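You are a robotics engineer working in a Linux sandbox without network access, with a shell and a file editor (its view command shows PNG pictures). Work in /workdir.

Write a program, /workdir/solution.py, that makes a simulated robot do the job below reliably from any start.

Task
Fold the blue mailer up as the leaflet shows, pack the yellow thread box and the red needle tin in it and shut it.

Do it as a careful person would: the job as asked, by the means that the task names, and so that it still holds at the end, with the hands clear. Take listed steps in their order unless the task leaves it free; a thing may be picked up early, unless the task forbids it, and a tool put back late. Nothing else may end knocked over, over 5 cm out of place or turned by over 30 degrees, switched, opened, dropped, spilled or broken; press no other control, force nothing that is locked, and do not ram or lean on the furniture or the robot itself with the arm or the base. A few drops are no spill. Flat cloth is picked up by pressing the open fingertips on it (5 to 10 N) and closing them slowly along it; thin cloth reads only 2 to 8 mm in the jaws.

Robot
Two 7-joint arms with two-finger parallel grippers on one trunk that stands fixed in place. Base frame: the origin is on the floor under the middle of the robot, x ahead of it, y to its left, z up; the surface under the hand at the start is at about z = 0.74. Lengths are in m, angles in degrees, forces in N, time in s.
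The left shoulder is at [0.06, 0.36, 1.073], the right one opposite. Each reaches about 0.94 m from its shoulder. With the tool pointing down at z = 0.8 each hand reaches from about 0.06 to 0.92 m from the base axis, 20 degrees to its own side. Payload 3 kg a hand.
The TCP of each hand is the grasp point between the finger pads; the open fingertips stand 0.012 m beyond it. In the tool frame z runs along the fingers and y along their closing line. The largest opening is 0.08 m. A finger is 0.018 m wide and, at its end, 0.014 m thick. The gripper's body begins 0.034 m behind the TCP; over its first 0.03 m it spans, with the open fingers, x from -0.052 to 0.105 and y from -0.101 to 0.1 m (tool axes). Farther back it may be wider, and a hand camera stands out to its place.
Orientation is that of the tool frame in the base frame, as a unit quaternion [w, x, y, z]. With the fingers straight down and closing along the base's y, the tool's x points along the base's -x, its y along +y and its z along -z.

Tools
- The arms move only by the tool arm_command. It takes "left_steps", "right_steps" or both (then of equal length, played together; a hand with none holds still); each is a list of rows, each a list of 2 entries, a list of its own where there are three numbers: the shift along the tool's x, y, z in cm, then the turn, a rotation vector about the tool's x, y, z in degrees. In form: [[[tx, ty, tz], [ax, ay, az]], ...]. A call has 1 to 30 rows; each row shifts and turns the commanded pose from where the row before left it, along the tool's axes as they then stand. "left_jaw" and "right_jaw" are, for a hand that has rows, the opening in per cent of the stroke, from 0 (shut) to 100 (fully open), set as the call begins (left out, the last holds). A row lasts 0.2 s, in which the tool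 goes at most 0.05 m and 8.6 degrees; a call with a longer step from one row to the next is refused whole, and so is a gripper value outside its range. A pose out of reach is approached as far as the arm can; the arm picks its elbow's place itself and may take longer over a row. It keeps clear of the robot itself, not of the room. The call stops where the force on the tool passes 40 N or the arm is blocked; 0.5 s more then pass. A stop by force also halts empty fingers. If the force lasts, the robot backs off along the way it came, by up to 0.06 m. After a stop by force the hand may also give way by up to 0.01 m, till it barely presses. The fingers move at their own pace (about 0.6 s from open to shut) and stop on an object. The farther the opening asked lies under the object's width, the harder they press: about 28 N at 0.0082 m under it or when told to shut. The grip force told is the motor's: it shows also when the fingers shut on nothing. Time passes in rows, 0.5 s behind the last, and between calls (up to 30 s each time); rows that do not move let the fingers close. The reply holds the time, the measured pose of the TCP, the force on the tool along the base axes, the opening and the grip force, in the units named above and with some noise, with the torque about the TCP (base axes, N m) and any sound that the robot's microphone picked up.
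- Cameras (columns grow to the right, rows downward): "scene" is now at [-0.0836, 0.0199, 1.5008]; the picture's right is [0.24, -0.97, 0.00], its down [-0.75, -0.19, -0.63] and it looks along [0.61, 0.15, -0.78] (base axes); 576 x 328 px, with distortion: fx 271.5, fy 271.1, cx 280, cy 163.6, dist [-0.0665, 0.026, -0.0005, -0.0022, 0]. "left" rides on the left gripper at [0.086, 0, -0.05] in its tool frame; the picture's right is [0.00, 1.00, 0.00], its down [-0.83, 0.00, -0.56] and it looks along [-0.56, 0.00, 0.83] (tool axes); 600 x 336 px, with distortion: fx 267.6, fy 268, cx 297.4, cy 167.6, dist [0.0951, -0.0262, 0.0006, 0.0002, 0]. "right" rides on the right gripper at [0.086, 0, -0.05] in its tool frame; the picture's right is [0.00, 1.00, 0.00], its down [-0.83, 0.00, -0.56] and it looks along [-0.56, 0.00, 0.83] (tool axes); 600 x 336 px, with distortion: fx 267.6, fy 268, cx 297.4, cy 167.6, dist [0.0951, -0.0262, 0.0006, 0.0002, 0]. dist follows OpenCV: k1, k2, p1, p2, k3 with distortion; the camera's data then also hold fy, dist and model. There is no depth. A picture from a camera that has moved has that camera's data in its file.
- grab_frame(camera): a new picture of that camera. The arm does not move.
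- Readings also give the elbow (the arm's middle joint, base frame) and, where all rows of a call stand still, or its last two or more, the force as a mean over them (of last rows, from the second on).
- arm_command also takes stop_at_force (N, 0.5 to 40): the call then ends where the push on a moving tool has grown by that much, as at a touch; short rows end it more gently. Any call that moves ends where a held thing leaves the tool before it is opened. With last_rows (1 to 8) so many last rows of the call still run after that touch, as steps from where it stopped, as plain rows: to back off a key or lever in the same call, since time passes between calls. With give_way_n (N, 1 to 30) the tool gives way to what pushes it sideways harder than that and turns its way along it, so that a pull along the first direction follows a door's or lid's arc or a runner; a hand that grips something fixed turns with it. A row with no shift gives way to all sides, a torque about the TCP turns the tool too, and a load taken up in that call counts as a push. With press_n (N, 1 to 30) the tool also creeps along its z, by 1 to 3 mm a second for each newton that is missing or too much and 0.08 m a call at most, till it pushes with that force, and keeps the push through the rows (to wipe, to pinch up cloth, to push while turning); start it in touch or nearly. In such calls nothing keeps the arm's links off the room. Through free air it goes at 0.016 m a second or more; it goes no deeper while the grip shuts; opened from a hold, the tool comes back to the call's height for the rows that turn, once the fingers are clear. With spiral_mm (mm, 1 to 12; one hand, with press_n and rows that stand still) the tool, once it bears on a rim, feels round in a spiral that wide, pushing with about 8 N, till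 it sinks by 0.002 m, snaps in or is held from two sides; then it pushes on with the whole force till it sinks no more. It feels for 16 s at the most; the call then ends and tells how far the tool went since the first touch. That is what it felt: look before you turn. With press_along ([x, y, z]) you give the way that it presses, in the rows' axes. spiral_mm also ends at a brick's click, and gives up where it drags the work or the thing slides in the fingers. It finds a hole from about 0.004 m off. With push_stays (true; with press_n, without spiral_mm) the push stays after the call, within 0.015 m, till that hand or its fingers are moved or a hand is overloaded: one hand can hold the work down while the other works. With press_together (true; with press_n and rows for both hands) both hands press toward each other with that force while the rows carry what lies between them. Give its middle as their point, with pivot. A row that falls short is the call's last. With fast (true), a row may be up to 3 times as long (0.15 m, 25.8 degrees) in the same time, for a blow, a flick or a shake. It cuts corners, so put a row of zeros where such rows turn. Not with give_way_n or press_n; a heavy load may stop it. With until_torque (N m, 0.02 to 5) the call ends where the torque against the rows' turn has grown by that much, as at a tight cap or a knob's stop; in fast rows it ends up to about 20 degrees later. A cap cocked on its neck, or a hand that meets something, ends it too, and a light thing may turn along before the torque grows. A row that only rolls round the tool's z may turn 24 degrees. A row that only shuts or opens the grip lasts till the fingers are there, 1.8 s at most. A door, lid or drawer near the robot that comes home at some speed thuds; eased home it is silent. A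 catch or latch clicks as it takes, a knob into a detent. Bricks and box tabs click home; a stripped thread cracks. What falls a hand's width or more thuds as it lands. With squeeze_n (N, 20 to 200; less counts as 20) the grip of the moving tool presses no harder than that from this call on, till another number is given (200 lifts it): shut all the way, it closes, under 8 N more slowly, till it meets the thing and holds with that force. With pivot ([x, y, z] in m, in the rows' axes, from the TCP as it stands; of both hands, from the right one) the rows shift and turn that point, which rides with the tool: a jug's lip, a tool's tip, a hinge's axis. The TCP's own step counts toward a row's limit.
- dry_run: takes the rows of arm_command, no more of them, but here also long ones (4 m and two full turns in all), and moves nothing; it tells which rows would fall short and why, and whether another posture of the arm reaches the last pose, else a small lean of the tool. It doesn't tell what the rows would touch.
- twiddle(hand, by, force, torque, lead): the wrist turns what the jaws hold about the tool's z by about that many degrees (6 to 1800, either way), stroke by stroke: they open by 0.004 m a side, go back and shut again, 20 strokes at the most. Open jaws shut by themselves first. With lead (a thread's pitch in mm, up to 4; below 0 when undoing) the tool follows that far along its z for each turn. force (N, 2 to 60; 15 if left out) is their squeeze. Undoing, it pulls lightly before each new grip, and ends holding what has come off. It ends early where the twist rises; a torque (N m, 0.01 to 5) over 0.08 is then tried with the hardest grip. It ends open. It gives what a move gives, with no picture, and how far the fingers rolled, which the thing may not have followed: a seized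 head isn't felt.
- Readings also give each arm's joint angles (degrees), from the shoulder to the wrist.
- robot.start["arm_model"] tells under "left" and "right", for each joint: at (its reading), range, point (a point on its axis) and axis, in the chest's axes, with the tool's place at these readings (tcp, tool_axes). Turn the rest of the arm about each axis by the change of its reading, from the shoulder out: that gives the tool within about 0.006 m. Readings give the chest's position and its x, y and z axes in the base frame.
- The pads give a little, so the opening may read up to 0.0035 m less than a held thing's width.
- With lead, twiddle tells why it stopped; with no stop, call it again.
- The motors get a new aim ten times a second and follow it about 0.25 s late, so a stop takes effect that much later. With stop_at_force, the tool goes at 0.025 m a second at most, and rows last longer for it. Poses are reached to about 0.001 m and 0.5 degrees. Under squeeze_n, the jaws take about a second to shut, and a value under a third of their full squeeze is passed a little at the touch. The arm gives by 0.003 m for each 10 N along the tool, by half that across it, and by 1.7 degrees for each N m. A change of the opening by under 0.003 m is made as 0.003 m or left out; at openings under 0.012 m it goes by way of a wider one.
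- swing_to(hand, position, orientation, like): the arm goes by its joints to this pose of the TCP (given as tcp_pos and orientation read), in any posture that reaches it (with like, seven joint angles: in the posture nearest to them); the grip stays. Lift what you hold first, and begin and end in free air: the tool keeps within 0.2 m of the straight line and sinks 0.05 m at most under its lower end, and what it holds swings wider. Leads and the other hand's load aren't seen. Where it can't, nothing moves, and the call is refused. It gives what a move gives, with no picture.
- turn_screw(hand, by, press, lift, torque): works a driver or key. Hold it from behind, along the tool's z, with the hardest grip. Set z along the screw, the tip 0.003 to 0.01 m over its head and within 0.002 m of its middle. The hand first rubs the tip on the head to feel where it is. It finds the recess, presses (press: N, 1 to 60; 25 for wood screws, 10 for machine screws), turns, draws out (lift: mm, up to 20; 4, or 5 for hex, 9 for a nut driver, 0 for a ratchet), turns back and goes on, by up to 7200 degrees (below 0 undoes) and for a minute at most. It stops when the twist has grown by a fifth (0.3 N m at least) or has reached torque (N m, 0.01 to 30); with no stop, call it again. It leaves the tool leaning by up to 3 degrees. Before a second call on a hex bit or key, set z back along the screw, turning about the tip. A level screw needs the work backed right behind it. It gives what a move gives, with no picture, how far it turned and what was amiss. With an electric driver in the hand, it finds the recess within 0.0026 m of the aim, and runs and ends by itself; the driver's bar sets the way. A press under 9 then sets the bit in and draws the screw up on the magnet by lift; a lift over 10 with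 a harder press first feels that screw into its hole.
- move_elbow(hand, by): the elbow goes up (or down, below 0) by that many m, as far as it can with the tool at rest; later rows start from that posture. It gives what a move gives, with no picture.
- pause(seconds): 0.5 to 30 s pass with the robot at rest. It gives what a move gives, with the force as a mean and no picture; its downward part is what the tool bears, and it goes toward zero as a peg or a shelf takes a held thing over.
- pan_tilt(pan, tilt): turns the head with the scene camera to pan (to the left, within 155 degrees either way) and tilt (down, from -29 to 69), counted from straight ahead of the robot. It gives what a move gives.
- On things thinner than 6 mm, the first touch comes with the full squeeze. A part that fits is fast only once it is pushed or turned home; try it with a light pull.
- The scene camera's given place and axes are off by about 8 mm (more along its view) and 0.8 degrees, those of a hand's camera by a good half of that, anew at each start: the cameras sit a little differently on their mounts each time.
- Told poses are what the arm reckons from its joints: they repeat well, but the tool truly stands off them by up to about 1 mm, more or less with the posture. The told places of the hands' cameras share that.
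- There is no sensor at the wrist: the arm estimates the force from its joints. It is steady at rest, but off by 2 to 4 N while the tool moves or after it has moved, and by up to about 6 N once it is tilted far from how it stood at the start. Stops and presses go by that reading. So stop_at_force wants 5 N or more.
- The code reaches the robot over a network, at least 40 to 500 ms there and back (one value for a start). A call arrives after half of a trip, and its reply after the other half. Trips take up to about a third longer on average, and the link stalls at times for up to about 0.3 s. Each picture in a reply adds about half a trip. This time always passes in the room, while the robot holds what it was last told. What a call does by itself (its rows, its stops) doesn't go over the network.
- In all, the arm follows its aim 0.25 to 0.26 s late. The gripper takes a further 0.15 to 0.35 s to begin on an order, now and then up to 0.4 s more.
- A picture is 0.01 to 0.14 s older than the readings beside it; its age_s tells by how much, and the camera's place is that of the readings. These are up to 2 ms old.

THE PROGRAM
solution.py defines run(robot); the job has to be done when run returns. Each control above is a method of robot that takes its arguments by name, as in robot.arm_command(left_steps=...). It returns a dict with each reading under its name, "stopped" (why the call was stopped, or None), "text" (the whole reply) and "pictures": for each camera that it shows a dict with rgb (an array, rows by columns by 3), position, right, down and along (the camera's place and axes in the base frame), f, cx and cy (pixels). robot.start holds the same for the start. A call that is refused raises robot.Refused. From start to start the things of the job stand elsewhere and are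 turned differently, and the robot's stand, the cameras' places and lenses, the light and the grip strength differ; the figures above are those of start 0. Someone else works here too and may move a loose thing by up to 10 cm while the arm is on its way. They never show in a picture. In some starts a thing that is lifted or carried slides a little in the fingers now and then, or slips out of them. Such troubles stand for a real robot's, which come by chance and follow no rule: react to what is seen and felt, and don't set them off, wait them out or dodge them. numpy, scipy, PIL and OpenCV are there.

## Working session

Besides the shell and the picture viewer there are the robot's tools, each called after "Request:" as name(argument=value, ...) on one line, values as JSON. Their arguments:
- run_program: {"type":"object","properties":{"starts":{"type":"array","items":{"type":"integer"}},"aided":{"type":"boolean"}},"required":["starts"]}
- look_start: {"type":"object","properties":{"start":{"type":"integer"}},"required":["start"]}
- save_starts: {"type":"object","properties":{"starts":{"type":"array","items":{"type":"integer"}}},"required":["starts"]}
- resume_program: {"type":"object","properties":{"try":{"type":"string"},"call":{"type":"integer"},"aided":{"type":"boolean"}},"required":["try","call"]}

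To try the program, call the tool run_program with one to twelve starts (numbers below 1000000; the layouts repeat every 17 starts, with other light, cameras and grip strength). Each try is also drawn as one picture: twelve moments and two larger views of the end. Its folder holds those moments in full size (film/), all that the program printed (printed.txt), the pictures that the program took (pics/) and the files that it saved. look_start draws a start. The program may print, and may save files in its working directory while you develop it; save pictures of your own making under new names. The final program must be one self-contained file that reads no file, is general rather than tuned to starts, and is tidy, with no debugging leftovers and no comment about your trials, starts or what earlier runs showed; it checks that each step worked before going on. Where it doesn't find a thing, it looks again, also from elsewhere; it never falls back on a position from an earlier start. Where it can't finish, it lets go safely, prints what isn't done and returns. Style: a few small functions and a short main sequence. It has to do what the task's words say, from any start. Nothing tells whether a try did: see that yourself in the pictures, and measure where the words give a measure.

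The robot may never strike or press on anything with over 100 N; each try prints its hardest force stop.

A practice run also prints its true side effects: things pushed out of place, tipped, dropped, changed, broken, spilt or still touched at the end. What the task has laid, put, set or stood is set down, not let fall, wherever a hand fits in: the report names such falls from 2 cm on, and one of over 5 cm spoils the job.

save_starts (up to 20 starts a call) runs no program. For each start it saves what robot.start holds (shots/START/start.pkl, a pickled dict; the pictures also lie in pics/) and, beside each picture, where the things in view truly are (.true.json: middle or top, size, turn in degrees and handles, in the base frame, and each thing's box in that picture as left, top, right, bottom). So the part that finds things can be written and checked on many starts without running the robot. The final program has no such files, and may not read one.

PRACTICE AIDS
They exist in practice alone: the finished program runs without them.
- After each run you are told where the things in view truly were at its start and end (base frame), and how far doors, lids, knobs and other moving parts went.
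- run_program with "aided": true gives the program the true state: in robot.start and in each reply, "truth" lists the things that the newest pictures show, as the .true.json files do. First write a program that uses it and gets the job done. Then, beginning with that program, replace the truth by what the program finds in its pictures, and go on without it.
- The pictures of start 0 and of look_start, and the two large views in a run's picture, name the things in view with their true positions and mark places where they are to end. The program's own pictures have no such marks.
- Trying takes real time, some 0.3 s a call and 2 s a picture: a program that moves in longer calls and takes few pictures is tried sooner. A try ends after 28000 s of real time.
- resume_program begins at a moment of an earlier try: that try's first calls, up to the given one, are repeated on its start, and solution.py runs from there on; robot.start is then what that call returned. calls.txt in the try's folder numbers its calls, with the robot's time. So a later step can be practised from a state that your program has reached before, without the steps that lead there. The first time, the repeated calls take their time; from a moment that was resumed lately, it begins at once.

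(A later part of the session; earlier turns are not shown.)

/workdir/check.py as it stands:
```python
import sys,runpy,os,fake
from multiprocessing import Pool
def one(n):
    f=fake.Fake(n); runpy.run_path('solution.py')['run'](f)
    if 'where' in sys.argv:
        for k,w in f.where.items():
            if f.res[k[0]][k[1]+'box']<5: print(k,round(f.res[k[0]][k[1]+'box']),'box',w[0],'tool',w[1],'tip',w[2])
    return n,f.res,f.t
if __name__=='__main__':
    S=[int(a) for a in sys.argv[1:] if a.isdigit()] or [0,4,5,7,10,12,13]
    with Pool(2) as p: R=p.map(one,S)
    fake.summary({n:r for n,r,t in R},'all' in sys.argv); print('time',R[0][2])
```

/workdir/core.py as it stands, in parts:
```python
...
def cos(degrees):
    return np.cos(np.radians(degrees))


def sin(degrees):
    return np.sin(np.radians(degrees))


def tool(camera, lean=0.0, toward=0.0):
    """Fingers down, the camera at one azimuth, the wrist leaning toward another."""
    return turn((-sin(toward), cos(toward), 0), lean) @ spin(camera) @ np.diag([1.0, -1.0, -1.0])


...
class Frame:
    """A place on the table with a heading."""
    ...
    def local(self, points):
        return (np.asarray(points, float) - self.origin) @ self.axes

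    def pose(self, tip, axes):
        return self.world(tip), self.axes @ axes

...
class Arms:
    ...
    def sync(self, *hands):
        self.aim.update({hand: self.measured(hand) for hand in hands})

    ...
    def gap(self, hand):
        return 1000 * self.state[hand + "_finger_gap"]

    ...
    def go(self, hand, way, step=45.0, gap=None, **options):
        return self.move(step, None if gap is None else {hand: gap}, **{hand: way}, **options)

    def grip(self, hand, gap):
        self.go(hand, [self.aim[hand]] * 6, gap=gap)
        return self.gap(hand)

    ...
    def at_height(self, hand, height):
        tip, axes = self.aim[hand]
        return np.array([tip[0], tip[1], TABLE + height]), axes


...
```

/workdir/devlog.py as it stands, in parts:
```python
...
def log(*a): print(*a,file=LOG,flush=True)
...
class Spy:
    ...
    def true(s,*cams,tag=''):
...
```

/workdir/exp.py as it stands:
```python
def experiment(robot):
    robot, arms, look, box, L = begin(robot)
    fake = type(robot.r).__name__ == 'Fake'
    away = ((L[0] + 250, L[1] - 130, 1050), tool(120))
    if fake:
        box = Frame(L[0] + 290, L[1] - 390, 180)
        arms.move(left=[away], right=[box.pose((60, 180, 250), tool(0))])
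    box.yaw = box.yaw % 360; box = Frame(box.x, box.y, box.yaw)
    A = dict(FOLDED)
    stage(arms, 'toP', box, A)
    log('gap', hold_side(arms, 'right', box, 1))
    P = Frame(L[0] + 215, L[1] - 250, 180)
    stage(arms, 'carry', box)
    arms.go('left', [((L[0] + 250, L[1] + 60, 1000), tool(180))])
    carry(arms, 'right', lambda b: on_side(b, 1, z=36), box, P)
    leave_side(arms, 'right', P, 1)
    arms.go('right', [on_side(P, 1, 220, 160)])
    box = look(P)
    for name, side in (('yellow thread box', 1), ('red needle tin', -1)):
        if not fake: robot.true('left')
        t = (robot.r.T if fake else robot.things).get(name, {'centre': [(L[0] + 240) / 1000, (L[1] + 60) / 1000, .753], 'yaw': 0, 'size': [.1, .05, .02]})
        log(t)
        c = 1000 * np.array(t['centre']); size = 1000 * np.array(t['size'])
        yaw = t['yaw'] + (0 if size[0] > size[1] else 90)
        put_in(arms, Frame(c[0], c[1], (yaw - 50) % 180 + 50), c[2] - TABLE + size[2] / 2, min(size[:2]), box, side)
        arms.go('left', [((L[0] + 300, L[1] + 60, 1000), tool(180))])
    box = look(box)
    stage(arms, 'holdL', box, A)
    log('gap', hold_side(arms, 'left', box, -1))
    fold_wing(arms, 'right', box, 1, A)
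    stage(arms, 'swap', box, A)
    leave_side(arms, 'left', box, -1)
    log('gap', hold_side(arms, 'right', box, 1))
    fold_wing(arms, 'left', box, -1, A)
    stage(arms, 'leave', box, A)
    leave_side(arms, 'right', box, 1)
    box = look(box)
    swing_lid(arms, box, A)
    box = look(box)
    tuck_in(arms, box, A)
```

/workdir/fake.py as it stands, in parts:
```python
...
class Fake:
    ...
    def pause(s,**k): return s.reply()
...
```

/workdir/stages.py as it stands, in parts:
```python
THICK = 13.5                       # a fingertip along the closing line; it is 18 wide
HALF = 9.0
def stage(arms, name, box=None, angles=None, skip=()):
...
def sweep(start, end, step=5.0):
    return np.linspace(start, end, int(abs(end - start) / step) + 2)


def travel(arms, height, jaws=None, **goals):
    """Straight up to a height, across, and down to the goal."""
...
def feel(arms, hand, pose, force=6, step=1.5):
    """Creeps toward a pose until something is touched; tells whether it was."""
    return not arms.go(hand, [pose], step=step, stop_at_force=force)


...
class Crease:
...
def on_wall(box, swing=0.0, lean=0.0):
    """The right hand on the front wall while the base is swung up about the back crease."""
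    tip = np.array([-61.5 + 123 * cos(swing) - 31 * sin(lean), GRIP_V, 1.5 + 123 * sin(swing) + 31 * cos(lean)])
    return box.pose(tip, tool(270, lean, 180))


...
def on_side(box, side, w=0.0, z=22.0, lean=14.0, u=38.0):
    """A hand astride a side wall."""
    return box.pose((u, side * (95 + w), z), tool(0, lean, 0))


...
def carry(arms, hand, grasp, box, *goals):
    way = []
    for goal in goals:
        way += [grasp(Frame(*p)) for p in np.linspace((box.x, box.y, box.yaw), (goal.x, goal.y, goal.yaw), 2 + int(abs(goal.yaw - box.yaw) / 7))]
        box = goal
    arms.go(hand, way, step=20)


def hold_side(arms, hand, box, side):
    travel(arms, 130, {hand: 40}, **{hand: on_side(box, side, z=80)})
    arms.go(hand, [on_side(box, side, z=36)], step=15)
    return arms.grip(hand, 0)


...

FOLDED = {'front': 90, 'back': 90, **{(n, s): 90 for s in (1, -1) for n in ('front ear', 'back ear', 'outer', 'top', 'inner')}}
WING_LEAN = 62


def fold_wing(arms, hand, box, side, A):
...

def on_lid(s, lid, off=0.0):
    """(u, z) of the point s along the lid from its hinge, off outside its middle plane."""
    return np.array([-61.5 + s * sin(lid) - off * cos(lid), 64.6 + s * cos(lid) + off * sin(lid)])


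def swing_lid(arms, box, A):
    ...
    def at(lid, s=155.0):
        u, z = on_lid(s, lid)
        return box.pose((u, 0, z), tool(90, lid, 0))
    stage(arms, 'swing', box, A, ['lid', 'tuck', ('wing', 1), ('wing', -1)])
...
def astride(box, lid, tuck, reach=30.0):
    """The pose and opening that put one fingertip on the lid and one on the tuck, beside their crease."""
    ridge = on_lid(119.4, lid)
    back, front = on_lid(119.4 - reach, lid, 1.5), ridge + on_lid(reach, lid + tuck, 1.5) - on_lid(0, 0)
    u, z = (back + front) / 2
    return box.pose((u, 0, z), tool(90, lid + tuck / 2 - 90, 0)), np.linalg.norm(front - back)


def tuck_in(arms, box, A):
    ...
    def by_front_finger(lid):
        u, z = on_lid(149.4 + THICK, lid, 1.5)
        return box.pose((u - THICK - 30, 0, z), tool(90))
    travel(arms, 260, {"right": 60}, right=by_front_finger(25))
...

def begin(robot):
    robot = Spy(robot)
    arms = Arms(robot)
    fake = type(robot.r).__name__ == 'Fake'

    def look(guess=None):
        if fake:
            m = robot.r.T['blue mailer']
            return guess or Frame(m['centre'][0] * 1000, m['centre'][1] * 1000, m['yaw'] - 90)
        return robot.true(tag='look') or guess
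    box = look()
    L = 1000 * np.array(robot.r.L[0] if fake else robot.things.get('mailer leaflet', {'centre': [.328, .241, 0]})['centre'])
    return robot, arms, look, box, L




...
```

```bash
cd /workdir && sed -n '/^def experiment/,$p' runs/041*/solution.py; echo -------; sed -n '/^def experiment/,$p' runs/051*/solution.py; echo ------; sed -n '/^def experiment/,$p' runs/042*/solution.py; ls runs; cat runs/051*/log.txt
```

```text
def experiment(robot):
    robot, arms, look, box, L = begin(robot)
    fake = type(robot.r).__name__ == 'Fake'
    away = ((L[0] + 250, L[1] - 130, 1050), tool(120))
    if fake:
        box = Frame(690, L[1] - 390, 0)
        arms.move(left=[away], right=[on_wall(box)], jaws={'right': 3})
    A = dict(front=90, back=68)
    stage(arms, 'drag', box)
    D = Frame(L[0] + 200, L[1] - 390, 0)
    slide(arms, box, D)
    box = look(D)
    stage(arms, 'overfold', box, A, ['front'])
    overfold_front(arms, box)
    box = look(box)
    stage(arms, 'handover', box, A)
    log('gap', hold_front(arms, box, -1))
    box = look(box)
    fold_ears(arms, box, -1, A)
    raise_side(arms, box, -1, A)
    roll_side(arms, box, -1, A)
    stage(arms, 'turn', box)
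    arms.go('left', [arms.shifted('left', (0, 0, 70)), away])
    box = look(box)
    arms.go('right', [on_side(box, -1, z=30)] * 6, gap=0)
    C = Frame(L[0] + 290, L[1] - 390, -180)
    carry(arms, 'right', lambda b: on_side(b, -1, z=30), box, Frame(L[0] + 240, L[1] - 400, 0), C)
    arms.grip('right', 50)
    arms.go('right', [arms.at_height('right', 110), C.pose((90, 180, 150), tool(60))])
    box = look(C)
    stage(arms, 'hold2', box, A)
    log('gap', hold_front(arms, box, 1))
    box = look(box)
    fold_ears(arms, box, 1, A)
    raise_side(arms, box, 1, A)
    roll_side(arms, box, 1, A)
-------
def experiment(robot):
    robot, arms, look, box, L = begin(robot)
    fake = type(robot.r).__name__ == 'Fake'
    away = ((L[0] + 250, L[1] - 130, 1050), tool(120))
    A = dict(front=90, back=88)
    box = Frame(525, -152, -1)
    click_home(arms)
    stage(arms, 'turn', box)
    arms.go('right', [on_side(box, -1, z=30)] * 6, gap=0)
    C = Frame(L[0] + 290, L[1] - 390, -180)
    carry(arms, 'right', lambda b: on_side(b, -1, z=30), box, Frame(L[0] + 240, L[1] - 400, 0), C)
    arms.grip('right', 50)
    arms.go('right', [arms.at_height('right', 110), C.pose((90, 180, 150), tool(60))])
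    box = look(C)
    stage(arms, 'hold2', box, A)
    log('gap', hold_front(arms, box, 1))
    box = look(box)
    fold_ears(arms, box, 1, A)
    raise_side(arms, box, 1, A)
    curl_side(arms, box, 1, A)
    roll_side(arms, box, 1, A, away)
    arms.grip('right', 50)
    arms.go('right', [arms.at_height('right', 110), box.pose((60, 180, 250), tool(0))])
    robot.true('scene', 'right')
------
def experiment(robot):
    robot, arms, look, box, L = begin(robot)
    fake = type(robot.r).__name__ == 'Fake'
    away = ((L[0] + 250, L[1] - 130, 1050), tool(120))
    A = dict(front=90, back=68)
    if fake:
        box = Frame(L[0] + 200, L[1] - 390, 0)
        arms.move(left=[on_front(box, -1)], right=[fork(box, -1, 67, 80, 28)], jaws={'right': 80, 'left': 3})
    A['front ear', -1] = 85
    stage(arms, 'be', box, A, [('back ear', -1)])
    fold_ear(arms, box, -1, -1, 68, A['back'])
    A['back ear', -1] = 85
    raise_side(arms, box, -1, A)
    roll_side(arms, box, -1, A)
    stage(arms, 'turn', box)
    arms.go('left', [arms.shifted('left', (0, 0, 70)), away])
    box = look(box)
    arms.go('right', [on_side(box, -1, z=30)] * 6, gap=0)
    C = Frame(L[0] + 290, L[1] - 390, -180)
    carry(arms, 'right', lambda b: on_side(b, -1, z=30), box, Frame(L[0] + 240, L[1] - 400, 0), C)
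    arms.grip('right', 50)
    arms.go('right', [arms.at_height('right', 110), C.pose((90, 180, 150), tool(60))])
    box = look(C)
    stage(arms, 'hold2', box, A)
    log('gap', hold_front(arms, box, 1))
    box = look(box)
    fold_ears(arms, box, 1, A)
    raise_side(arms, box, 1, A)
    roll_side(arms, box, 1, A)
002_start0
003_start0
004_start0
005_start8
006_start8
007_start8
008_start8
009_start8
010_start8
011_start8
012_start8
013_start8
014_start8
015_start8
016_start8
017_start8
018_start8
019_start8
020_start8
021_start8
022_start8
023_start8
024_start8
025_start8
026_start8
027_start8
028_start8
029_start8
030_start8
031_start8
032_start8
033_start8
034_start8
035_start8
036_start8
037_start8
038_start8
039_start8
040_start8
041_start8
042_start8
043_start8
044_start8
045_start8
046_start8
047_start8
048_start8
049_start8
050_start8
051_start8
052_start8
053_start8
  1 TRUE look [ 520. -152.    1.] dyaw -1 tilt 0 F=87 B=83 fe-=90 fe+=-8 be-=90 O-=90 T-=71 I-=109
  2  232s R 560.6,-247.9,28.1 f1,1,1 g13.3 
  3  233s R 561.7,-247.9,24.8 f1,1,1 g13.3 STOP row 5 (right hand): changed by as much as was asked
  4  235s R 561.7,-248.0,24.9 f1,1,2 g9.2 
  5  237s R 561.8,-247.9,24.7 f-0,-0,13 g9.2 
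  6  239s R 564.5,-247.6,24.3 f0,-0,20 g13.2 
  7 TRUE  [ 520. -152.    3.] dyaw -1 tilt 2 F=87 B=83 fe-=90 fe+=-8 be-=90 O-=90 T-=70 I-=108
  8  241s R 560.8,-247.9,29.4 f1,0,-1 g13.2 
  9  243s R 560.8,-247.8,29.3 f1,0,-1 g13.2 
 10  245s R 560.9,-247.9,24.9 f1,-0,1 g13.2 STOP row 8 (right hand): changed by as much as was asked
 11  247s R 560.9,-248.0,24.9 f1,0,1 g9.2 
 12  248s R 561.3,-247.9,24.9 f-4,-1,14 g9.2 
 13  251s R 563.8,-247.8,24.6 f0,-1,19 g13.2 
 14 TRUE  [ 521. -152.    3.] dyaw -1 tilt 2 F=87 B=83 fe-=90 fe+=-8 be-=90 O-=90 T-=70 I-=109
 15  253s R 560.7,-247.8,29.5 f1,0,-1 g13.2 
 16  254s R 560.7,-247.8,29.5 f1,0,-1 g13.2 
 17  257s R 561.3,-248.0,24.9 f1,2,1 g13.2 STOP row 8 (right hand): changed by as much as was asked
 18  259s R 561.3,-248.0,24.9 f1,1,1 g9.2 
 19  260s R 561.6,-248.0,24.9 f-2,1,12 g9.2 
 20  263s R 564.2,-247.8,24.4 f1,-0,19 g13.2 
 21 TRUE  [ 521. -152.    3.] dyaw -1 tilt 2 F=87 B=83 fe-=90 fe+=-8 be-=90 O-=90 T-=70 I-=109
 22  265s R 560.7,-247.8,30.1 f1,1,-2 g13.2 
 23  267s R 560.7,-247.9,30.1 f1,1,-2 g13.2 
 24  269s R 560.9,-247.9,25.0 f1,1,-0 g13.2 STOP row 7 (right hand): changed by as much as was asked
 25  271s R 561.0,-247.8,25.0 f0,2,1 g9.2 
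 26  272s R 561.4,-247.8,24.9 f-5,1,14 g9.2 
 27  275s R 563.4,-247.6,23.5 f-1,2,16 g13.3 heard=click, click 
 28 TRUE  [ 520. -153.    2.] dyaw 0 tilt 1 F=87 B=88 fe-=90 fe+=-8 be-=90 O-=90 T-=81 I-=99
 29  276s R 560.8,-248.1,29.8 f1,1,-1 g13.2 
== turn
 30  278s R 37.5,-95.4,29.7 f1,1,-1 g9.5 
 31  285s R 40.0,93.4,30.1 f-1,-1,4 g9.5 
 32  286s R 53.3,99.2,30.2 f2,-0,3 g9.5 
 33  288s R 53.3,99.1,29.3 f1,0,1 g49.3 
 34  291s R 6.0,-176.0,149.9 f0,2,1 g49.3 
 35 TRUE look [95.9  4.7  2. ] dyaw -179 tilt 0 F=88 B=88 fe+=-8 T-=81
== hold2
 36  294s L 62.0,-85.7,93.7 f-1,-1,1 g49.9 
 37  296s L 61.8,-62.1,33.2 f-1,0,1 g49.9 
 38  298s L 62.1,-62.0,33.4 f-1,0,2 g2.9 
gap 2.9
 39 TRUE look [0. 0. 2.] dyaw 0 tilt 0 F=90 B=88 fe-=90 fe+=-8 be-=90 O-=90 T-=81 I-=98
== to ears1
 40  305s R 130.3,194.9,49.9 f-1,-1,-1 g80.0 
== fe1
 41  306s R 134.6,137.3,27.2 f-1,2,0 g80.0 
 42  313s R 87.6,75.7,18.5 f-4,1,2 g80.0 
 43  314s R 87.6,75.7,18.5 f-4,1,2 g80.0 
 44 TRUE  [ 1. -0.  2.] dyaw 0 tilt 0 F=90 B=88 fe-=90 fe+=151 be-=90 O-=90 T-=81 I-=98
 45  316s R 68.9,174.6,27.9 f-0,-0,-1 g80.0 
 46 TRUE  [0. 0. 2.] dyaw 0 tilt 0 F=90 B=88 fe-=90 fe+=85 be-=90 O-=90 T-=81 I-=98
== be1
 47  318s R -45.1,140.7,27.3 f-0,1,-0 g57.0 
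 48  325s R -4.8,76.2,18.3 f1,3,-2 g56.7 
 49  326s R -4.8,76.3,18.3 f1,3,-2 g56.7 
 50 TRUE  [-1. -1.  2.] dyaw 1 tilt 0 F=90 B=89 fe-=90 fe+=140 be-=90 be+=145 O-=90 T-=81 I-=98
 51  328s R 13.9,175.0,26.8 f-1,-1,-1 g57.0 
 52 TRUE  [0. 0. 2.] dyaw 0 tilt 0 F=90 B=89 fe-=90 fe+=85 be-=90 be+=82 O-=90 T-=81 I-=98
== under1
 53  330s R 81.1,244.8,9.5 f-1,0,0 g80.0 
 54  332s L 47.0,-61.6,68.0 f-0,0,0 g2.9 
 55  334s R 81.2,209.6,25.0 f-1,2,-1 g80.0 
 56  336s L 62.1,-61.6,34.1 f-2,1,0 g2.9 
 57 TRUE  [0. 0. 2.] dyaw 0 tilt 0 F=90 B=89 fe-=90 fe+=85 be-=90 O-=90 T-=81 I-=98 O+=12 T+=7 I+=6
 58  339s R 81.1,147.9,69.0 f-1,4,-2 g80.0 
 59  343s R 80.3,97.8,81.1 f-1,5,0 g80.0 
 60 TRUE  [-0. -1.  2.] dyaw 0 tilt 0 F=90 B=88 fe-=90 fe+=90 be-=90 be+=90 O-=90 T-=81 I-=98 O+=90 T+=9 I+=6
 61  345s R 81.2,235.0,50.1 f0,0,1 g80.0 
 62 TRUE  [0. 0. 2.] dyaw 0 tilt 0 F=90 B=88 fe-=90 fe+=87 be-=90 O-=90 T-=81 I-=98 O+=46
== curl1
 63  350s R 38.6,266.2,64.3 f0,1,1 g66.0 
 64  356s R 39.0,84.1,74.2 f0,-1,2 g65.8 
 65 TRUE  [0. 0. 2.] dyaw 0 tilt 0 F=90 fe-=90 fe+=90 be-=90 be+=90 O-=90 T-=81 I-=98 O+=90 T+=76 I+=10
== roll1
 66  358s R 39.0,88.3,41.1 f1,-0,3 g66.1 
 67 TRUE  [0. 0. 2.] dyaw 0 tilt 0 F=90 fe-=90 fe+=90 be-=90 be+=90 O-=90 T-=81 I-=98 O+=90 T+=100 I+=27
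 68  360s L 62.1,-61.8,33.6 f-1,1,1 g39.9 
 69  363s L 43.1,-259.6,310.4 f1,0,-0 g39.9 
 70  364s R 39.6,87.7,31.9 f0,0,2 g46.2 
 71  365s R 39.1,93.3,25.4 f1,0,1 g25.6 
 72 TRUE  [1. 5. 2.] dyaw 1 tilt 0 F=90 B=88 fe-=90 fe+=90 be+=90 T-=81 I-=98 O+=90 T+=99 I+=59
 73  370s R 39.0,95.9,38.8 f-0,0,-1 g12.6 
 74 TRUE  [0. 4. 8.] dyaw 0 tilt 4 F=90 B=88 fe-=90 fe+=90 be+=90 T-=81 I-=98 O+=90 T+=71 I+=103
 75  372s R 39.2,96.3,26.7 f-1,1,4 g9.5 
 76 TRUE  [-1.  1.  2.] dyaw 0 tilt 0 F=90 B=88 fe-=90 fe+=90 be+=90 T-=81 I-=98 O+=90 T+=78 I+=102
 77  374s R 39.1,96.0,24.7 f-1,-0,2 g13.3 heard=click, click 
 78  375s R 39.2,95.9,24.5 f-1,-0,2 g13.3 STOP row 3 (right hand): changed by as much as was asked
 79  377s R 39.1,95.9,24.5 f-1,-0,2 g9.5 
 80  378s R 39.0,95.9,24.5 f2,-0,14 g9.5 
 81  381s R 38.8,95.8,23.4 f3,0,18 g13.3 
 82 TRUE  [0. 1. 2.] dyaw 0 tilt 0 F=90 B=89 fe-=90 fe+=90 be+=90 T-=81 I-=98 O+=90 T+=90 I+=90
 83  383s R 39.3,96.0,29.7 f-1,-0,-2 g13.3 
 84  385s R 39.4,95.9,29.8 f-1,-0,-2 g50.4 
 85  387s R 60.7,181.0,249.7 f-1,-1,2 g50.4 
 87 TRUE  [0. 1. 1.] dyaw 0 tilt 0 F=90 B=89 fe+=90 be+=90 T-=81 O+=90 T+=90 I+=90
```

View /workdir/start0/pics/000_scene.png

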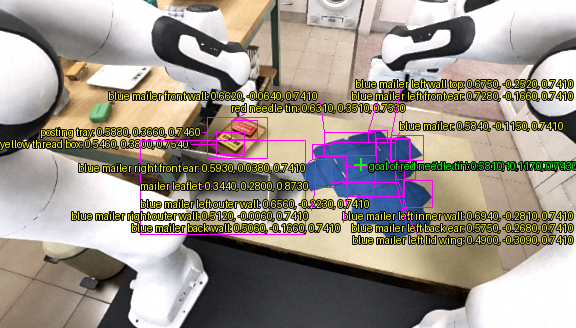

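```bash
cd /workdir && python3 - <<'E'
s=open('stages.py').read()
a=s.index('def hold_side'); b=s.index('FOLDED =')
s=s[:a]+'''def on_rim(box, side, z=36.0, w=0.0):
    return on_side(box, side, w, z, 4, 25)


def hold_side(arms, hand, box, side):
    travel(arms, 130, {hand: 40}, **{hand: on_rim(box, side, 80)})
    arms.go(hand, [on_rim(box, side)], step=15)
    return arms.grip(hand, 0)


def leave_side(arms, hand, box, side):
    arms.grip(hand, 40)
    arms.sync(hand)
    arms.go(hand, [arms.at_height(hand, 90), on_rim(box, side, 140, 130)])


def put_in(arms, item, height, width, box, side):
    """The left hand takes a thing across its width and lays it in the box."""
    stage(arms, 'pick%d' % side, box, {**FOLDED})
    top = height - 10
    grasp = item.pose((0, 0, top), tool(0, 4, 0))
    travel(arms, 150, {"left": width + 20}, left=(grasp[0] + (0, 0, 30), grasp[1]))
    arms.go("left", [grasp], step=10)
    arms.go("left", [grasp] * 8, gap=0, squeeze_n=20)
    log('held', arms.gap("left"))
    stage(arms, 'place%d' % side, box, {**FOLDED})
    place = lambda z, u=-2, v=side * 38: box.pose((u, v, z), tool(0, 4, 0))
    arms.go("left", [arms.at_height("left", 120), place(120, 20, -280), place(120, 20), place(90)])
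    arms.go("left", [place(24)], step=12)
    arms.robot.true()
    arms.go("left", [place(24)] * 5, gap=width + 10, squeeze_n=200)
    arms.go("left", [place(90), place(130, 20)])
    arms.robot.true('left')
    arms.go("left", [place(130, 20, -280)])
    for k in ('yellow thread box', 'red needle tin'):
        if k in getattr(arms.robot, 'things', {}) and type(arms.robot.r).__name__ != 'Fake':
            t = arms.robot.things[k]; log(k, box.local(1000 * np.array(t['centre'])), t['yaw'] - box.yaw, t.get('tilt'))


'''+s[b:]
open('stages.py','w').write(s)
s=open('exp.py').read()
s=s.replace("P = Frame(L[0] + 215, L[1] - 250, 180)","P = Frame(L[0] + 255, min(-110, L[1] - 230), 180)")
s=s.replace("lambda b: on_side(b, 1, z=36)","lambda b: on_rim(b, 1)")
s=s.replace("arms.go('right', [on_side(P, 1, 220, 160)])","arms.go('right', [on_rim(P, 1, 160, 220)])")
s=s.replace("        arms.go('left', [((L[0] + 300, L[1] + 60, 1000), tool(180))])\n","")
s=s.replace("""    stage(arms, 'leave', box, A)
    leave_side(arms, 'right', box, 1)
    box = look(box)
""","""    stage(arms, 'toQ', box)
    arms.go('left', [((L[0] + 300, L[1] + 60, 1000), tool(180))])
    Q = Frame(680, L[1] - 390, 180)
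    carry(arms, 'right', lambda b: on_rim(b, 1), box, Q)
    stage(arms, 'leave', Q, A)
    leave_side(arms, 'right', Q, 1)
    box = look(Q)
""")
open('exp.py','w').write(s)
E
cat core.py devlog.py stages.py exp.py > solution.py && OMP_NUM_THREADS=1 python3 check.py where
```

```text
('place1', 'L') 5 box [15. 95. 65.] tool [ 13. -56. -42.] tip [-1. 39. 25.]
('swap', 'R') -4 box [-10. 100. 129.] tool [-41.  -6. -78.] tip [25. 95. 36.]
('leave', 'R') -4 box [-10. 100. 129.] tool [-41.  -6. -78.] tip [25. 95. 36.]
('place1', 'L') 5 box [15. 95. 65.] tool [ 13. -56. -42.] tip [-2. 38. 24.]
('place-1', 'L') 4 box [ 15. -95.  65.] tool [ 13.  56. -42.] tip [ -2. -38.  24.]
('swap', 'R') -4 box [-10. 100. 129.] tool [-41.  -6. -78.] tip [25. 95. 36.]
('leave', 'R') -4 box [-10. 100. 129.] tool [-41.  -6. -78.] tip [25. 95. 36.]
('place1', 'L') 4 box [19. 92. 65.] tool [ 16. -53. -43.] tip [-1. 38. 23.]
('place-1', 'L') 4 box [ 15. -95.  65.] tool [ 13.  56. -42.] tip [ -1. -38.  23.]
('swap', 'R') -4 box [-10. 100. 129.] tool [-41.  -6. -78.] tip [25. 95. 36.]
('leave', 'R') -4 box [-10. 100. 129.] tool [-41.  -6. -78.] tip [25. 95. 36.]
start         
toP           
carry         
pick1          Lleaf=25(s10)
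place1         Lerr=-4(s12) Lj4=27(s13) Lleaf=3(s12) Lbox=4(s10)
pick-1         Lleaf=31(s12)
place-1        Lbox=4(s12)
holdL         
wing1         
swap           Rbox=-4(s10)
wing-1        
toQ           
leave          Rbox=-4(s13)
swing          Rerr=-140(s7) Rlim=0(s4) Rleaf=-31(s7)
flatten        Rerr=-222(s7) Rlim=0(s4) Rleaf=-17(s7)
bend           Rlim=2(s13)
time 167.8000000000001
```

```bash
cd /workdir && python3 - <<'E'
s=open('stages.py').read()
s=s.replace('''def on_rim(box, side, z=36.0, w=0.0):
    return on_side(box, side, w, z, 4, 25)
''','''def on_rim(box, side, z=36.0, w=0.0):
    return on_side(box, side, w, z, *((4, 25) if side < 0 else (14, 38)))
''')
s=s.replace("tool(90, lid, 0)","tool(CAM, lid, 0)").replace("tool(90, lid + tuck / 2 - 90, 0)","tool(CAM, lid + tuck / 2 - 90, 0)").replace("30, 0, z), tool(90))","30, 0, z), tool(CAM))")
s=s.replace("WING_LEAN = 62","WING_LEAN = 62\nimport os\nCAM = int(os.environ.get('CAM', 270)); QY = int(os.environ.get('QY', 270)); QX = int(os.environ.get('QX', 600))")
open('stages.py','w').write(s)
s=open('exp.py').read()
s=s.replace("Q = Frame(680, L[1] - 390, 180)","Q = Frame(QX, L[1] - 390, QY)")
open('exp.py','w').write(s)
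E
cat core.py devlog.py stages.py exp.py > solution.py
for c in "270 270 600" "270 240 620" "90 220 650" "270 210 650"; do set -- $c; echo $c; CAM=$1 QY=$2 QX=$3 OMP_NUM_THREADS=1 python3 check.py 0 4 7 12 | tail -7; done
```

```text
270 270 600
wing-1        
toQ           
leave         
swing          Rj4=42(s0)
flatten       
bend          
time 169.4000000000001
270 240 620
wing-1        
toQ           
leave         
swing         
flatten       
bend          
time 168.40000000000006
90 220 650
wing-1        
toQ           
leave         
swing          Rerr=-43(s0) Rlim=0(s0)
flatten        Rerr=-12(s0) Rlim=1(s0)
bend           Rlim=0(s7)
time 169.00000000000009
270 210 650
wing-1        
toQ           
leave         
swing          Rerr=-119(s0) Rlim=0(s0)
flatten        Rerr=-161(s0) Rlim=0(s0)
bend           Rlim=0(s0)
time 168.60000000000008
```

```bash
cd /workdir && python3 - <<'E'
s=open('stages.py').read()
s=s.replace("\nimport os\nCAM = int(os.environ.get('CAM', 270)); QY = int(os.environ.get('QY', 270)); QX = int(os.environ.get('QX', 600))","").replace("tool(CAM","tool(270")
s=s.replace('''def begin(robot):''','''def press_shut(arms, box):
    stage(arms, 'shut', box)
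    at = lambda z: box.pose((40, 0, z), tool(270, 5, 0))
    arms.go("right", [at(150)] * 3 + [at(112)], gap=0, step=20); arms.robot.true()
    arms.go("right", [at(75)], step=4); arms.robot.true()
    feel(arms, "right", at(60), force=12); arms.robot.true()
    arms.robot.pause(seconds=10)
    arms.go("right", [at(150)], step=15); arms.robot.true()
    arms.robot.pause(seconds=10); arms.robot.true('scene', 'right')


def begin(robot):''')
open('stages.py','w').write(s)
s=open('exp.py').read()
s=s.replace("Q = Frame(QX, L[1] - 390, QY)","Q = Frame(610, L[1] - 390, 250)")
s+="    press_shut(arms, box)\n"
open('exp.py','w').write(s)
E
cat core.py devlog.py stages.py exp.py > solution.py; OMP_NUM_THREADS=1 python3 check.py 8 4
```

```text
start         
toP           
carry         
pick1         
place1         Lbox=3(s8)
pick-1        
place-1        Lbox=3(s8)
holdL         
wing1         
swap          
wing-1        
toQ           
leave         
swing         
flatten       
bend          
shut          
time 174.80000000000004
```

Request:
resume_program(try="051_start8", call=197, aided=true)

```text
start 8: the program ran to its end; ended at 521 s after 61 calls; force stops 1, the hardest at 61 N; side effects: mend box front is still touched; mend box flap is still touched; mend box right dust is still touched; picture: runs/054_start8/film.png
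truly, at the start (base frame, m): blue mailer middle [0.589, -0.159, 0.741], turned 85.0 degrees; yellow thread box middle [0.545, 0.286, 0.754], turned 113.0 degrees; blue mailer inside top [0.585, -0.159, 0.743], turned 85.0 degrees; red needle tin middle [0.626, 0.325, 0.753], turned 120.0 degrees; mailer leaflet middle [0.328, 0.241, 0.873], turned 93.0 degrees; blue mailer front wall middle [0.681, -0.166, 0.741], turned to 0.0 degrees (shut 90.0, open 0.0); blue mailer back wall middle [0.496, -0.152, 0.741], turned to -0.0 degrees (shut 90.0, open 0.0); blue mailer left outer wall middle [0.578, -0.289, 0.741], turned to 0.0 degrees (shut 90.0, open 0.0); blue mailer left front ear middle [0.67, -0.288, 0.741], turned to -0.0 degrees (shut 90.0, open 0.0); blue mailer right outer wall middle [0.599, -0.029, 0.741], turned to 0.0 degrees (shut 90.0, open 0.0); blue mailer left wall top middle [0.576, -0.323, 0.741], turned to 0.0 degrees (shut 90.0, open 0.0); blue mailer left back ear middle [0.488, -0.274, 0.741], turned to 0.0 degrees (shut 90.0, open 0.0); posting tray middle [0.586, 0.305, 0.746], turned 116.0 degrees; blue mailer right front ear middle [0.69, -0.044, 0.741], turned to -0.0 degrees (shut 90.0, open 0.0); blue mailer right back ear middle [0.507, -0.03, 0.741], turned to 0.0 degrees (shut 90.0, open 0.0); blue mailer right wall top middle [0.602, 0.005, 0.741], turned to 0.0 degrees (shut 90.0, open 0.0)
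truly, at the end (base frame, m): blue mailer middle [0.477, -0.01, 0.746], turned 2.0 degrees; yellow thread box middle [0.519, 0.0, 0.756], turned -84.0 degrees; blue mailer inside top [0.477, -0.006, 0.748], turned 2.0 degrees; red needle tin middle [0.434, -0.021, 0.759], turned -74.0 degrees; blue mailer right front ear middle [0.574, -0.038, 0.774], turned to 89.6 degrees (shut 90.0, open 0.0); blue mailer front wall middle [0.481, -0.07, 0.779], turned to 91.2 degrees (shut 90.0, open 0.0); blue mailer right inner wall middle [0.569, -0.005, 0.775], turned to 86.7 degrees (shut 90.0, open 0.0); blue mailer right wall top middle [0.574, -0.004, 0.806], turned to 92.6 degrees (shut 90.0, open 0.0); blue mailer right outer wall middle [0.576, -0.005, 0.775], turned to 89.6 degrees (shut 90.0, open 0.0); blue mailer back wall middle [0.475, 0.052, 0.776], turned to 90.7 degrees (shut 90.0, open 0.0); blue mailer right lid wing middle [0.577, 0.052, 0.868], turned to 60.3 degrees (shut 90.0, open 0.0); blue mailer left front ear middle [0.384, -0.046, 0.78], turned to 89.6 degrees (shut 90.0, open 0.0); blue mailer left inner wall middle [0.387, -0.013, 0.782], turned to 97.8 degrees (shut 90.0, open 0.0); blue mailer lid middle [0.478, 0.067, 0.866], turned to -13.5 degrees (shut 90.0, open 0.0); blue mailer left wall top middle [0.384, -0.012, 0.813], turned to 81.4 degrees (shut 90.0, open 0.0); blue mailer left outer wall middle [0.38, -0.013, 0.781], turned to 89.6 degrees (shut 90.0, open 0.0)
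truly, parts that move: blue mailer front wall turns from 90 (shut) to 0 (open) degrees: 0 at the start, 0 to 91.2 on the way, 91.2 at the end; blue mailer back wall turns from 90 (shut) to 0 (open) degrees: -0 at the start, -0 to 91.2 on the way, 90.7 at the end; blue mailer left outer wall turns from 90 (shut) to 0 (open) degrees: 0 at the start, 0 to 90.4 on the way, 89.6 at the end; blue mailer left front ear turns from 90 (shut) to 0 (open) degrees: -0 at the start, -0 to 90 on the way, 89.6 at the end; blue mailer right outer wall turns from 90 (shut) to 0 (open) degrees: 0 at the start, 0 to 90.4 on the way, 89.6 at the end; blue mailer left wall top turns from 90 (shut) to 0 (open) degrees: 0 at the start, 0 to 81.6 on the way, 81.4 at the end; blue mailer left back ear turns from 90 (shut) to 0 (open) degrees: 0 at the start, 0 to 89.7 on the way, 89.5 at the end; blue mailer right front ear turns from 90 (shut) to 0 (open) degrees: -0 at the start, -7.6 to 151.2 on the way, 89.6 at the end
```

```bash
cd /workdir && cat $(ls -d runs/* | tail -1)/log.txt
```

```text
  1 TRUE look [ 621. -150.    1.] dyaw -180 tilt 0 F=90 B=89 fe+=90 be+=90 T-=81 O+=90 T+=90 I+=90
== toP
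  2  390s R 37.7,95.2,79.6 f-1,-1,1 g40.4 
  3  392s R 37.0,94.5,35.4 f-1,0,1 g40.4 
  4  394s R 37.1,94.6,35.6 f-1,0,1 g9.5 
gap 9.5
== carry
  5  396s L 43.0,-450.8,259.9 f-0,1,0 g39.9 
  6  398s R 75.1,54.9,35.6 f-2,-0,0 g9.5 
  7  400s R 75.5,54.6,35.6 f-2,-0,0 g39.4 
  8  402s R 75.7,185.8,140.0 f0,-3,-1 g39.4 
  9  403s R 75.1,275.6,160.0 f0,-2,0 g39.4 
 10 TRUE look [ 38. -41.   1.] dyaw 0 tilt 0 F=90 fe+=90 be+=90 O+=90 T+=89 I+=90
 11 TRUE  [ 38. -41.   1.] dyaw 0 tilt 0 F=90 B=89 T-=81 O+=90 T+=89 I+=90
{'name': 'yellow thread box', 'centre': [0.545, 0.286, 0.754], 'size': [0.1, 0.046, 0.02], 'yaw': 113.0, 'tilt': 0, 'foot_top_z': [0.744, 0.764]}
== pick1
 12  407s L 37.9,-394.6,44.4 f-1,1,-1 g65.8 
 13  408s L 38.0,-394.8,14.3 f0,2,1 g65.8 
 14  412s L 38.0,-394.7,14.3 f0,2,1 g44.4 
held 44.4
== place1
 15  417s L -1.2,39.1,89.9 f1,1,-0 g44.4 
 16  419s L -1.0,38.7,23.7 f-0,2,1 g44.4 
 17 TRUE  [0. 0. 1.] dyaw 0 tilt 0 F=90 B=89 O-=90 T-=81 I-=98 O+=90 T+=89 I+=90
 18  421s L -1.0,38.8,23.5 f-0,1,1 g56.4 
 19  422s L 20.6,38.6,129.6 f-1,2,0 g56.4 
 20 TRUE  [0. 2. 1.] dyaw 0 tilt 0 F=90 B=89 fe-=90 fe+=90 T-=81 I-=98 O+=90 T+=89 I+=90
 21  425s L 20.3,-280.3,130.0 f-1,2,-2 g56.4 
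yellow thread box [-1. 40. 13.] 360.0 0
 22 TRUE  [0. 2. 1.] dyaw 0 tilt 0 F=90 O-=90 T-=81 I-=98 O+=90 T+=89 I+=90
{'name': 'red needle tin', 'centre': [0.626, 0.325, 0.753], 'size': [0.09, 0.052, 0.018], 'yaw': 120.0, 'tilt': 0, 'foot_top_z': [0.744, 0.762]}
== pick-1
 23  428s L -43.2,-433.5,42.2 f2,2,2 g72.5 
 24  430s L -43.5,-433.2,11.9 f-0,1,2 g72.5 
 25  433s L -43.4,-433.1,11.9 f-0,1,2 g51.4 
held 51.4
== place-1
 26  438s L -1.4,-38.4,89.7 f1,2,-2 g51.4 
 27  441s L -1.6,-37.4,23.6 f0,-0,0 g51.4 
 28 TRUE  [0. 0. 1.] dyaw 0 tilt 0 F=90 B=89 O-=90 T-=81 I-=98 O+=90 T+=89 I+=90
 29  443s L -1.6,-37.4,23.5 f-0,-0,0 g62.4 
 30  445s L 21.1,-38.3,129.1 f0,1,-2 g62.4 
 31 TRUE  [ 1. -4.  1.] dyaw 0 tilt 0 F=90 B=89 fe-=90 O-=90 T-=81 I-=98 T+=89 I+=90
 32  447s L 20.2,-279.4,129.7 f1,2,-1 g62.4 
yellow thread box [ 0. 35. 13.] 359.0 0
red needle tin [ -1. -39.  12.] 359.0 0
 33 TRUE look [ 1. -4.  1.] dyaw 0 tilt 0 fe-=90 fe+=90 O-=90 T-=81 I-=98 O+=90 T+=89 I+=90
== holdL
 34  450s L 25.9,-94.2,79.1 f-1,-1,0 g40.4 
 35  451s L 25.6,-94.5,35.8 f-1,0,1 g40.4 
 36  453s L 25.7,-94.6,35.7 f-1,-0,1 g9.5 
gap 9.5
== wing1
 37  458s R -37.7,178.2,112.5 f-1,-1,-0 g79.5 
 38  459s R -37.3,129.8,112.1 f-1,1,-1 g79.5 
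 39  462s R 5.2,122.6,112.1 f-4,3,-0 g80.0 
 40 TRUE  [ 1. -0.  2.] dyaw -1 tilt 0 F=90 B=91 fe-=90 fe+=90 O-=90 T-=82 I-=99 O+=90 T+=89 I+=90 W+=26
 41  467s R 17.0,69.9,112.8 f1,4,-1 g79.5 
 42 TRUE  [-2.  0.  3.] dyaw 1 tilt 1 F=90 fe-=90 fe+=90 O-=90 T-=82 I-=99 O+=90 T+=89 I+=90 W+=132
 43  470s R 24.5,180.6,111.8 f-1,-0,-0 g79.5 
 44 TRUE  [-1.  1.  2.] dyaw 0 tilt 0 F=90 B=91 fe-=90 fe+=90 O-=90 T-=82 I-=99 O+=90 T+=89 I+=90 W+=73
== swap
 45  472s L 25.4,-94.4,35.8 f-1,0,0 g39.4 
 46  475s L 25.5,-223.7,140.1 f-2,1,-0 g39.4 
 47  479s R 38.0,95.2,80.1 f-1,0,2 g39.4 
 48  480s R 37.9,95.5,36.2 f-0,0,1 g39.4 
 49  483s R 38.0,95.4,36.3 f-1,-0,0 g9.5 
gap 9.5
== wing-1
 50  488s L -36.6,-178.1,112.2 f0,1,4 g79.5 
 51  489s L -36.8,-128.0,112.1 f0,1,1 g79.5 
 52  492s L 4.9,-122.0,112.6 f-4,-2,0 g80.0 
 53 TRUE  [ 1. -0.  2.] dyaw 1 tilt 0 F=90 B=91 fe-=90 fe+=90 O-=90 T-=81 I-=98 O+=90 T+=90 I+=91 W-=24 W+=73
 54  498s L 17.0,-68.5,112.3 f1,-3,1 g79.5 
 55 TRUE  [-2.  1.  3.] dyaw -1 tilt 1 F=90 fe-=90 fe+=90 O-=90 T-=81 I-=98 O+=90 T+=90 I+=91 W-=130 W+=73
 56  500s L 25.1,-179.2,112.7 f-2,4,0 g79.5 
 57 TRUE  [-1.  0.  2.] dyaw 0 tilt 0 F=90 B=91 fe-=90 fe+=90 O-=90 T-=81 I-=98 O+=90 T+=90 I+=91 W-=72 W+=73
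== toQ
 58  504s L -45.5,-406.0,261.2 f-2,2,0 g79.5 
 59  511s R -14.9,-80.9,36.7 f-2,0,-0 g9.5 
 60  517s R 46.7,-54.4,38.2 f4,8,2 g3.4 
 61  521s R 45.6,-36.8,44.0 f3,5,5 g23.1 STOP row 16 (right hand): passed its limit at 61 N 
TROUBLE stopped in row 16 (right hand): the force on the tool passed its limit at 61 N (the readings are from after the stop); the commanded pose is now the measured one
```

```bash
cd /workdir && tail -8 runs/054*/calls.txt | cut -c1-150; python3 - <<'E'
s=open('exp.py').read()
open('exp_pack.py','w').write(s)
a=s.index("    stage(arms, 'toP'"); b=s.index("    stage(arms, 'toQ'")
s=s[:a]+s[b:]
s=s.replace("    arms.go('left', [((L[0] + 300, L[1] + 60, 1000), tool(180))])\n","")
open('exp.py','w').write(s)
E
cat core.py devlog.py stages.py exp.py > solution.py; cat exp.py
```

```text
251 497.8 s arm_command
252 497.9 s grab_frame
253 500.1 s arm_command
254 500.2 s grab_frame
255 503.9 s arm_command
256 510.6 s arm_command
257 517.2 s arm_command
258 521.0 s arm_command


def experiment(robot):
    robot, arms, look, box, L = begin(robot)
    fake = type(robot.r).__name__ == 'Fake'
    away = ((L[0] + 250, L[1] - 130, 1050), tool(120))
    if fake:
        box = Frame(L[0] + 290, L[1] - 390, 180)
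        arms.move(left=[away], right=[box.pose((60, 180, 250), tool(0))])
    box.yaw = box.yaw % 360; box = Frame(box.x, box.y, box.yaw)
    A = dict(FOLDED)
    stage(arms, 'toQ', box)
    Q = Frame(610, L[1] - 390, 250)
    carry(arms, 'right', lambda b: on_rim(b, 1), box, Q)
    stage(arms, 'leave', Q, A)
    leave_side(arms, 'right', Q, 1)
    box = look(Q)
    swing_lid(arms, box, A)
    box = look(box)
    tuck_in(arms, box, A)
    press_shut(arms, box)
```

Request:
resume_program(try="054_start8", call=255, aided=true)

```text
start 8: the program ran to its end; ended at 526 s after 13 calls; force stops 0; side effects: none; picture: runs/055_start8/film.png
truly, at the start (base frame, m): blue mailer middle [0.589, -0.159, 0.741], turned 85.0 degrees; yellow thread box middle [0.545, 0.286, 0.754], turned 113.0 degrees; blue mailer inside top [0.585, -0.159, 0.743], turned 85.0 degrees; red needle tin middle [0.626, 0.325, 0.753], turned 120.0 degrees; mailer leaflet middle [0.328, 0.241, 0.873], turned 93.0 degrees; blue mailer front wall middle [0.681, -0.166, 0.741], turned to 0.0 degrees (shut 90.0, open 0.0); blue mailer back wall middle [0.496, -0.152, 0.741], turned to -0.0 degrees (shut 90.0, open 0.0); blue mailer left outer wall middle [0.578, -0.289, 0.741], turned to 0.0 degrees (shut 90.0, open 0.0); blue mailer left front ear middle [0.67, -0.288, 0.741], turned to -0.0 degrees (shut 90.0, open 0.0); blue mailer right outer wall middle [0.599, -0.029, 0.741], turned to 0.0 degrees (shut 90.0, open 0.0); blue mailer left wall top middle [0.576, -0.323, 0.741], turned to 0.0 degrees (shut 90.0, open 0.0); blue mailer left back ear middle [0.488, -0.274, 0.741], turned to 0.0 degrees (shut 90.0, open 0.0); posting tray middle [0.586, 0.305,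 0.746], turned 116.0 degrees; blue mailer right front ear middle [0.69, -0.044, 0.741], turned to -0.0 degrees (shut 90.0, open 0.0); blue mailer right back ear middle [0.507, -0.03, 0.741], turned to 0.0 degrees (shut 90.0, open 0.0); blue mailer right wall top middle [0.602, 0.005, 0.741], turned to 0.0 degrees (shut 90.0, open 0.0)
truly, at the end (base frame, m): blue mailer middle [0.609, -0.151, 0.742], turned -20.0 degrees; yellow thread box middle [0.647, -0.163, 0.753], turned -111.0 degrees; blue mailer inside top [0.61, -0.148, 0.743], turned -20.0 degrees; red needle tin middle [0.583, -0.132, 0.752], turned -114.0 degrees; blue mailer front wall middle [0.587, -0.209, 0.773], turned to 89.6 degrees (shut 90.0, open 0.0); blue mailer tuck flap middle [0.617, -0.129, 0.942], turned to 40.3 degrees (shut 90.0, open 0.0); blue mailer lid middle [0.627, -0.102, 0.864], turned to 6.6 degrees (shut 90.0, open 0.0); blue mailer right lid wing middle [0.708, -0.155, 0.862], turned to 71.4 degrees (shut 90.0, open 0.0); blue mailer right wall top middle [0.698, -0.184, 0.804], turned to 95.0 degrees (shut 90.0, open 0.0); blue mailer left wall top middle [0.519, -0.118, 0.804], turned to 95.0 degrees (shut 90.0, open 0.0); blue mailer left lid wing middle [0.53, -0.09, 0.862], turned to 70.2 degrees (shut 90.0, open 0.0); blue mailer right inner wall middle [0.694, -0.183, 0.773], turned to 84.3 degrees (shut 90.0, open 0.0); blue mailer right outer wall middle [0.701, -0.185, 0.773], turned to 89.6 degrees (shut 90.0, open 0.0); blue mailer left outer wall middle [0.516, -0.117, 0.773], turned to 89.6 degrees (shut 90.0, open 0.0); blue mailer back wall middle [0.63, -0.094, 0.773], turned to 90.9 degrees (shut 90.0, open 0.0); blue mailer right back ear middle [0.71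, -0.153, 0.771], turned to 89.6 degrees (shut 90.0, open 0.0)
truly, parts that move: blue mailer front wall turns from 90 (shut) to 0 (open) degrees: 0 at the start, 0 to 89.6 on the way, 89.6 at the end; blue mailer back wall turns from 90 (shut) to 0 (open) degrees: -0 at the start, -0 to 91.2 on the way, 90.9 at the end; blue mailer left outer wall turns from 90 (shut) to 0 (open) degrees: 0 at the start, 0 to 90.4 on the way, 89.6 at the end; blue mailer left front ear turns from 90 (shut) to 0 (open) degrees: -0 at the start, -0 to -0 on the way, -0 at the end; blue mailer right outer wall turns from 90 (shut) to 0 (open) degrees: 0 at the start, 0 to 90.4 on the way, 89.6 at the end; blue mailer left wall top turns from 90 (shut) to 0 (open) degrees: 0 at the start, 0 to 95.4 on the way, 95 at the end; blue mailer left back ear turns from 90 (shut) to 0 (open) degrees: 0 at the start, 0 to 0 on the way, 0 at the end; blue mailer right front ear turns from 90 (shut) to 0 (open) degrees: -0 at the start, -0 to -0 on the way, -0 at the end
```

```bash
cd /workdir && cat $(ls -d runs/* | tail -1)/log.txt
```

```text
  1 TRUE look [ 583. -105.    2.] dyaw -180 tilt 0 F=90 B=91 be+=90 O-=90 T-=81 I-=98 O+=90 T+=90 I+=91 W-=72 W+=73
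== toQ
  2  507s R -103.5,113.2,36.2 f-1,0,1 g9.5 
== leave
  3  510s R 38.8,95.3,36.2 f-1,1,0 g39.4 
  4  511s R 37.7,224.9,140.2 f-0,-1,0 g39.4 
  5 TRUE look [-0.9 -0.3  1. ] dyaw 0 tilt 0 F=90 B=90 be+=90 T-=81 O+=90 T+=89 I+=90 W-=72 W+=73
== swing
  6  516s R -61.9,0.1,265.1 f-1,0,-1 g49.5 
  7  517s R -61.8,0.7,220.1 f0,-1,-1 g49.5 
  8  520s R -61.9,0.5,220.0 f1,-1,-1 g2.9 
tuck 2.9
  9  522s R -0.5,0.5,208.0 f-3,1,8 g2.9 
 10 TRUE  [0. 0. 1.] dyaw 0 tilt 0 F=90 B=91 Lid=20 Tuck=4 O-=90 T-=90 I-=90 O+=90 T+=90 I+=90 W-=72 W+=73
 11  524s R 48.7,0.3,175.0 f-5,1,19 g14.9 
 12 TRUE  [ 2.2 -0.3  7. ] dyaw 0 tilt 6 F=90 B=91 Lid=24 Tuck=59 O-=90 T-=95 I-=85 O+=90 T+=96 I+=84 W-=71 W+=72
 13  526s R 72.0,-0.2,137.9 f1,1,0 g0.0 STOP row 5 (right hand): the held thing left the tool
TROUBLE stopped in row 5 (right hand): the held thing left the tool; the commanded pose is now the measured one
```

```bash
cd /workdir && python3 - <<'E'
s=open('stages.py').read()
a=s.index('WING_LEAN = 62'); b=s.index('def on_lid')
s=s[:a]+'''WING_LEAN = 66


def fold_wing(arms, hand, box, side, A):
    """One finger pushes the wing round; then the jaws press it nearly flat on the lid."""
    stage(arms, 'wing%d' % side, box, A, [('wing', side)])
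    reach = lambda u, v: box.pose((u, side * v, 120), tool(side * 90, WING_LEAN, side * 90))
    def at(a, out=0.0):
        r = np.interp(a, (60, 135), (40, 36))
        finger = -61.5 + r * sin(a) - 1.5 * cos(a) + np.interp(a, (75, 105), (-THICK / 2, THICK / 2))
        return reach(finger - (56 + THICK) / 2, 87 + r * cos(a) + 1.5 * sin(a) + HALF * cos(WING_LEAN) + out)
    travel(arms, 140, {hand: 56}, **{hand: at(-20, 50)})
    arms.go(hand, [at(-20)], step=30)
    arms.go(hand, [at(a) for a in sweep(-20, 45, 8)], step=9); arms.robot.true()
    arms.go(hand, [at(a) for a in sweep(45, 135, 8)], step=9); arms.robot.true()
    arms.go(hand, [reach(-56, 63)] * 20, gap=14); arms.robot.true()
    arms.go(hand, [at(135)] * 3 + [at(100), at(95, 90)], gap=56, step=20); arms.robot.true()
    A['wing', side] = 86


'''+s[b:]
open('stages.py','w').write(s)
s=open('exp_pack.py').read()
open('exp.py','w').write(s)
s=s.replace("    box = look(P)\n","    box = look(P)\n    box = Frame(box.x, box.y, box.yaw % 360)\n")
a=s.index("    stage(arms, 'toP'"); b=s.index("    fold_wing(arms, 'right'")
s=s[:a]+s[b:]
open('exp2.py','w').write(s)
E
sed -i 's/f=Frame(m\[.centre.\]\[0\]\*1000,m\[.centre.\]\[1\]\*1000,m\[.yaw.\]-90)/f=Frame(m["centre"][0]*1000,m["centre"][1]*1000,(m["yaw"]-90+70)%360-70)/' devlog.py
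cat core.py devlog.py stages.py exp.py > solution.py; OMP_NUM_THREADS=1 python3 check.py 8 4 12 13 7 0 | tail -13; cat core.py devlog.py stages.py exp2.py > solution.py; grep -n "f=Frame" devlog.py
```

```text
pick-1         Lleaf=31(s12)
place-1        Lbox=3(s8)
holdL         
wing1         
swap          
wing-1         Lleaf=-2(s12)
toQ           
leave         
swing         
flatten       
bend          
shut          
time 180.80000000000004
36:            f=Frame(m["centre"][0]*1000,m["centre"][1]*1000,(m["yaw"]-90+70)%360-70)
```

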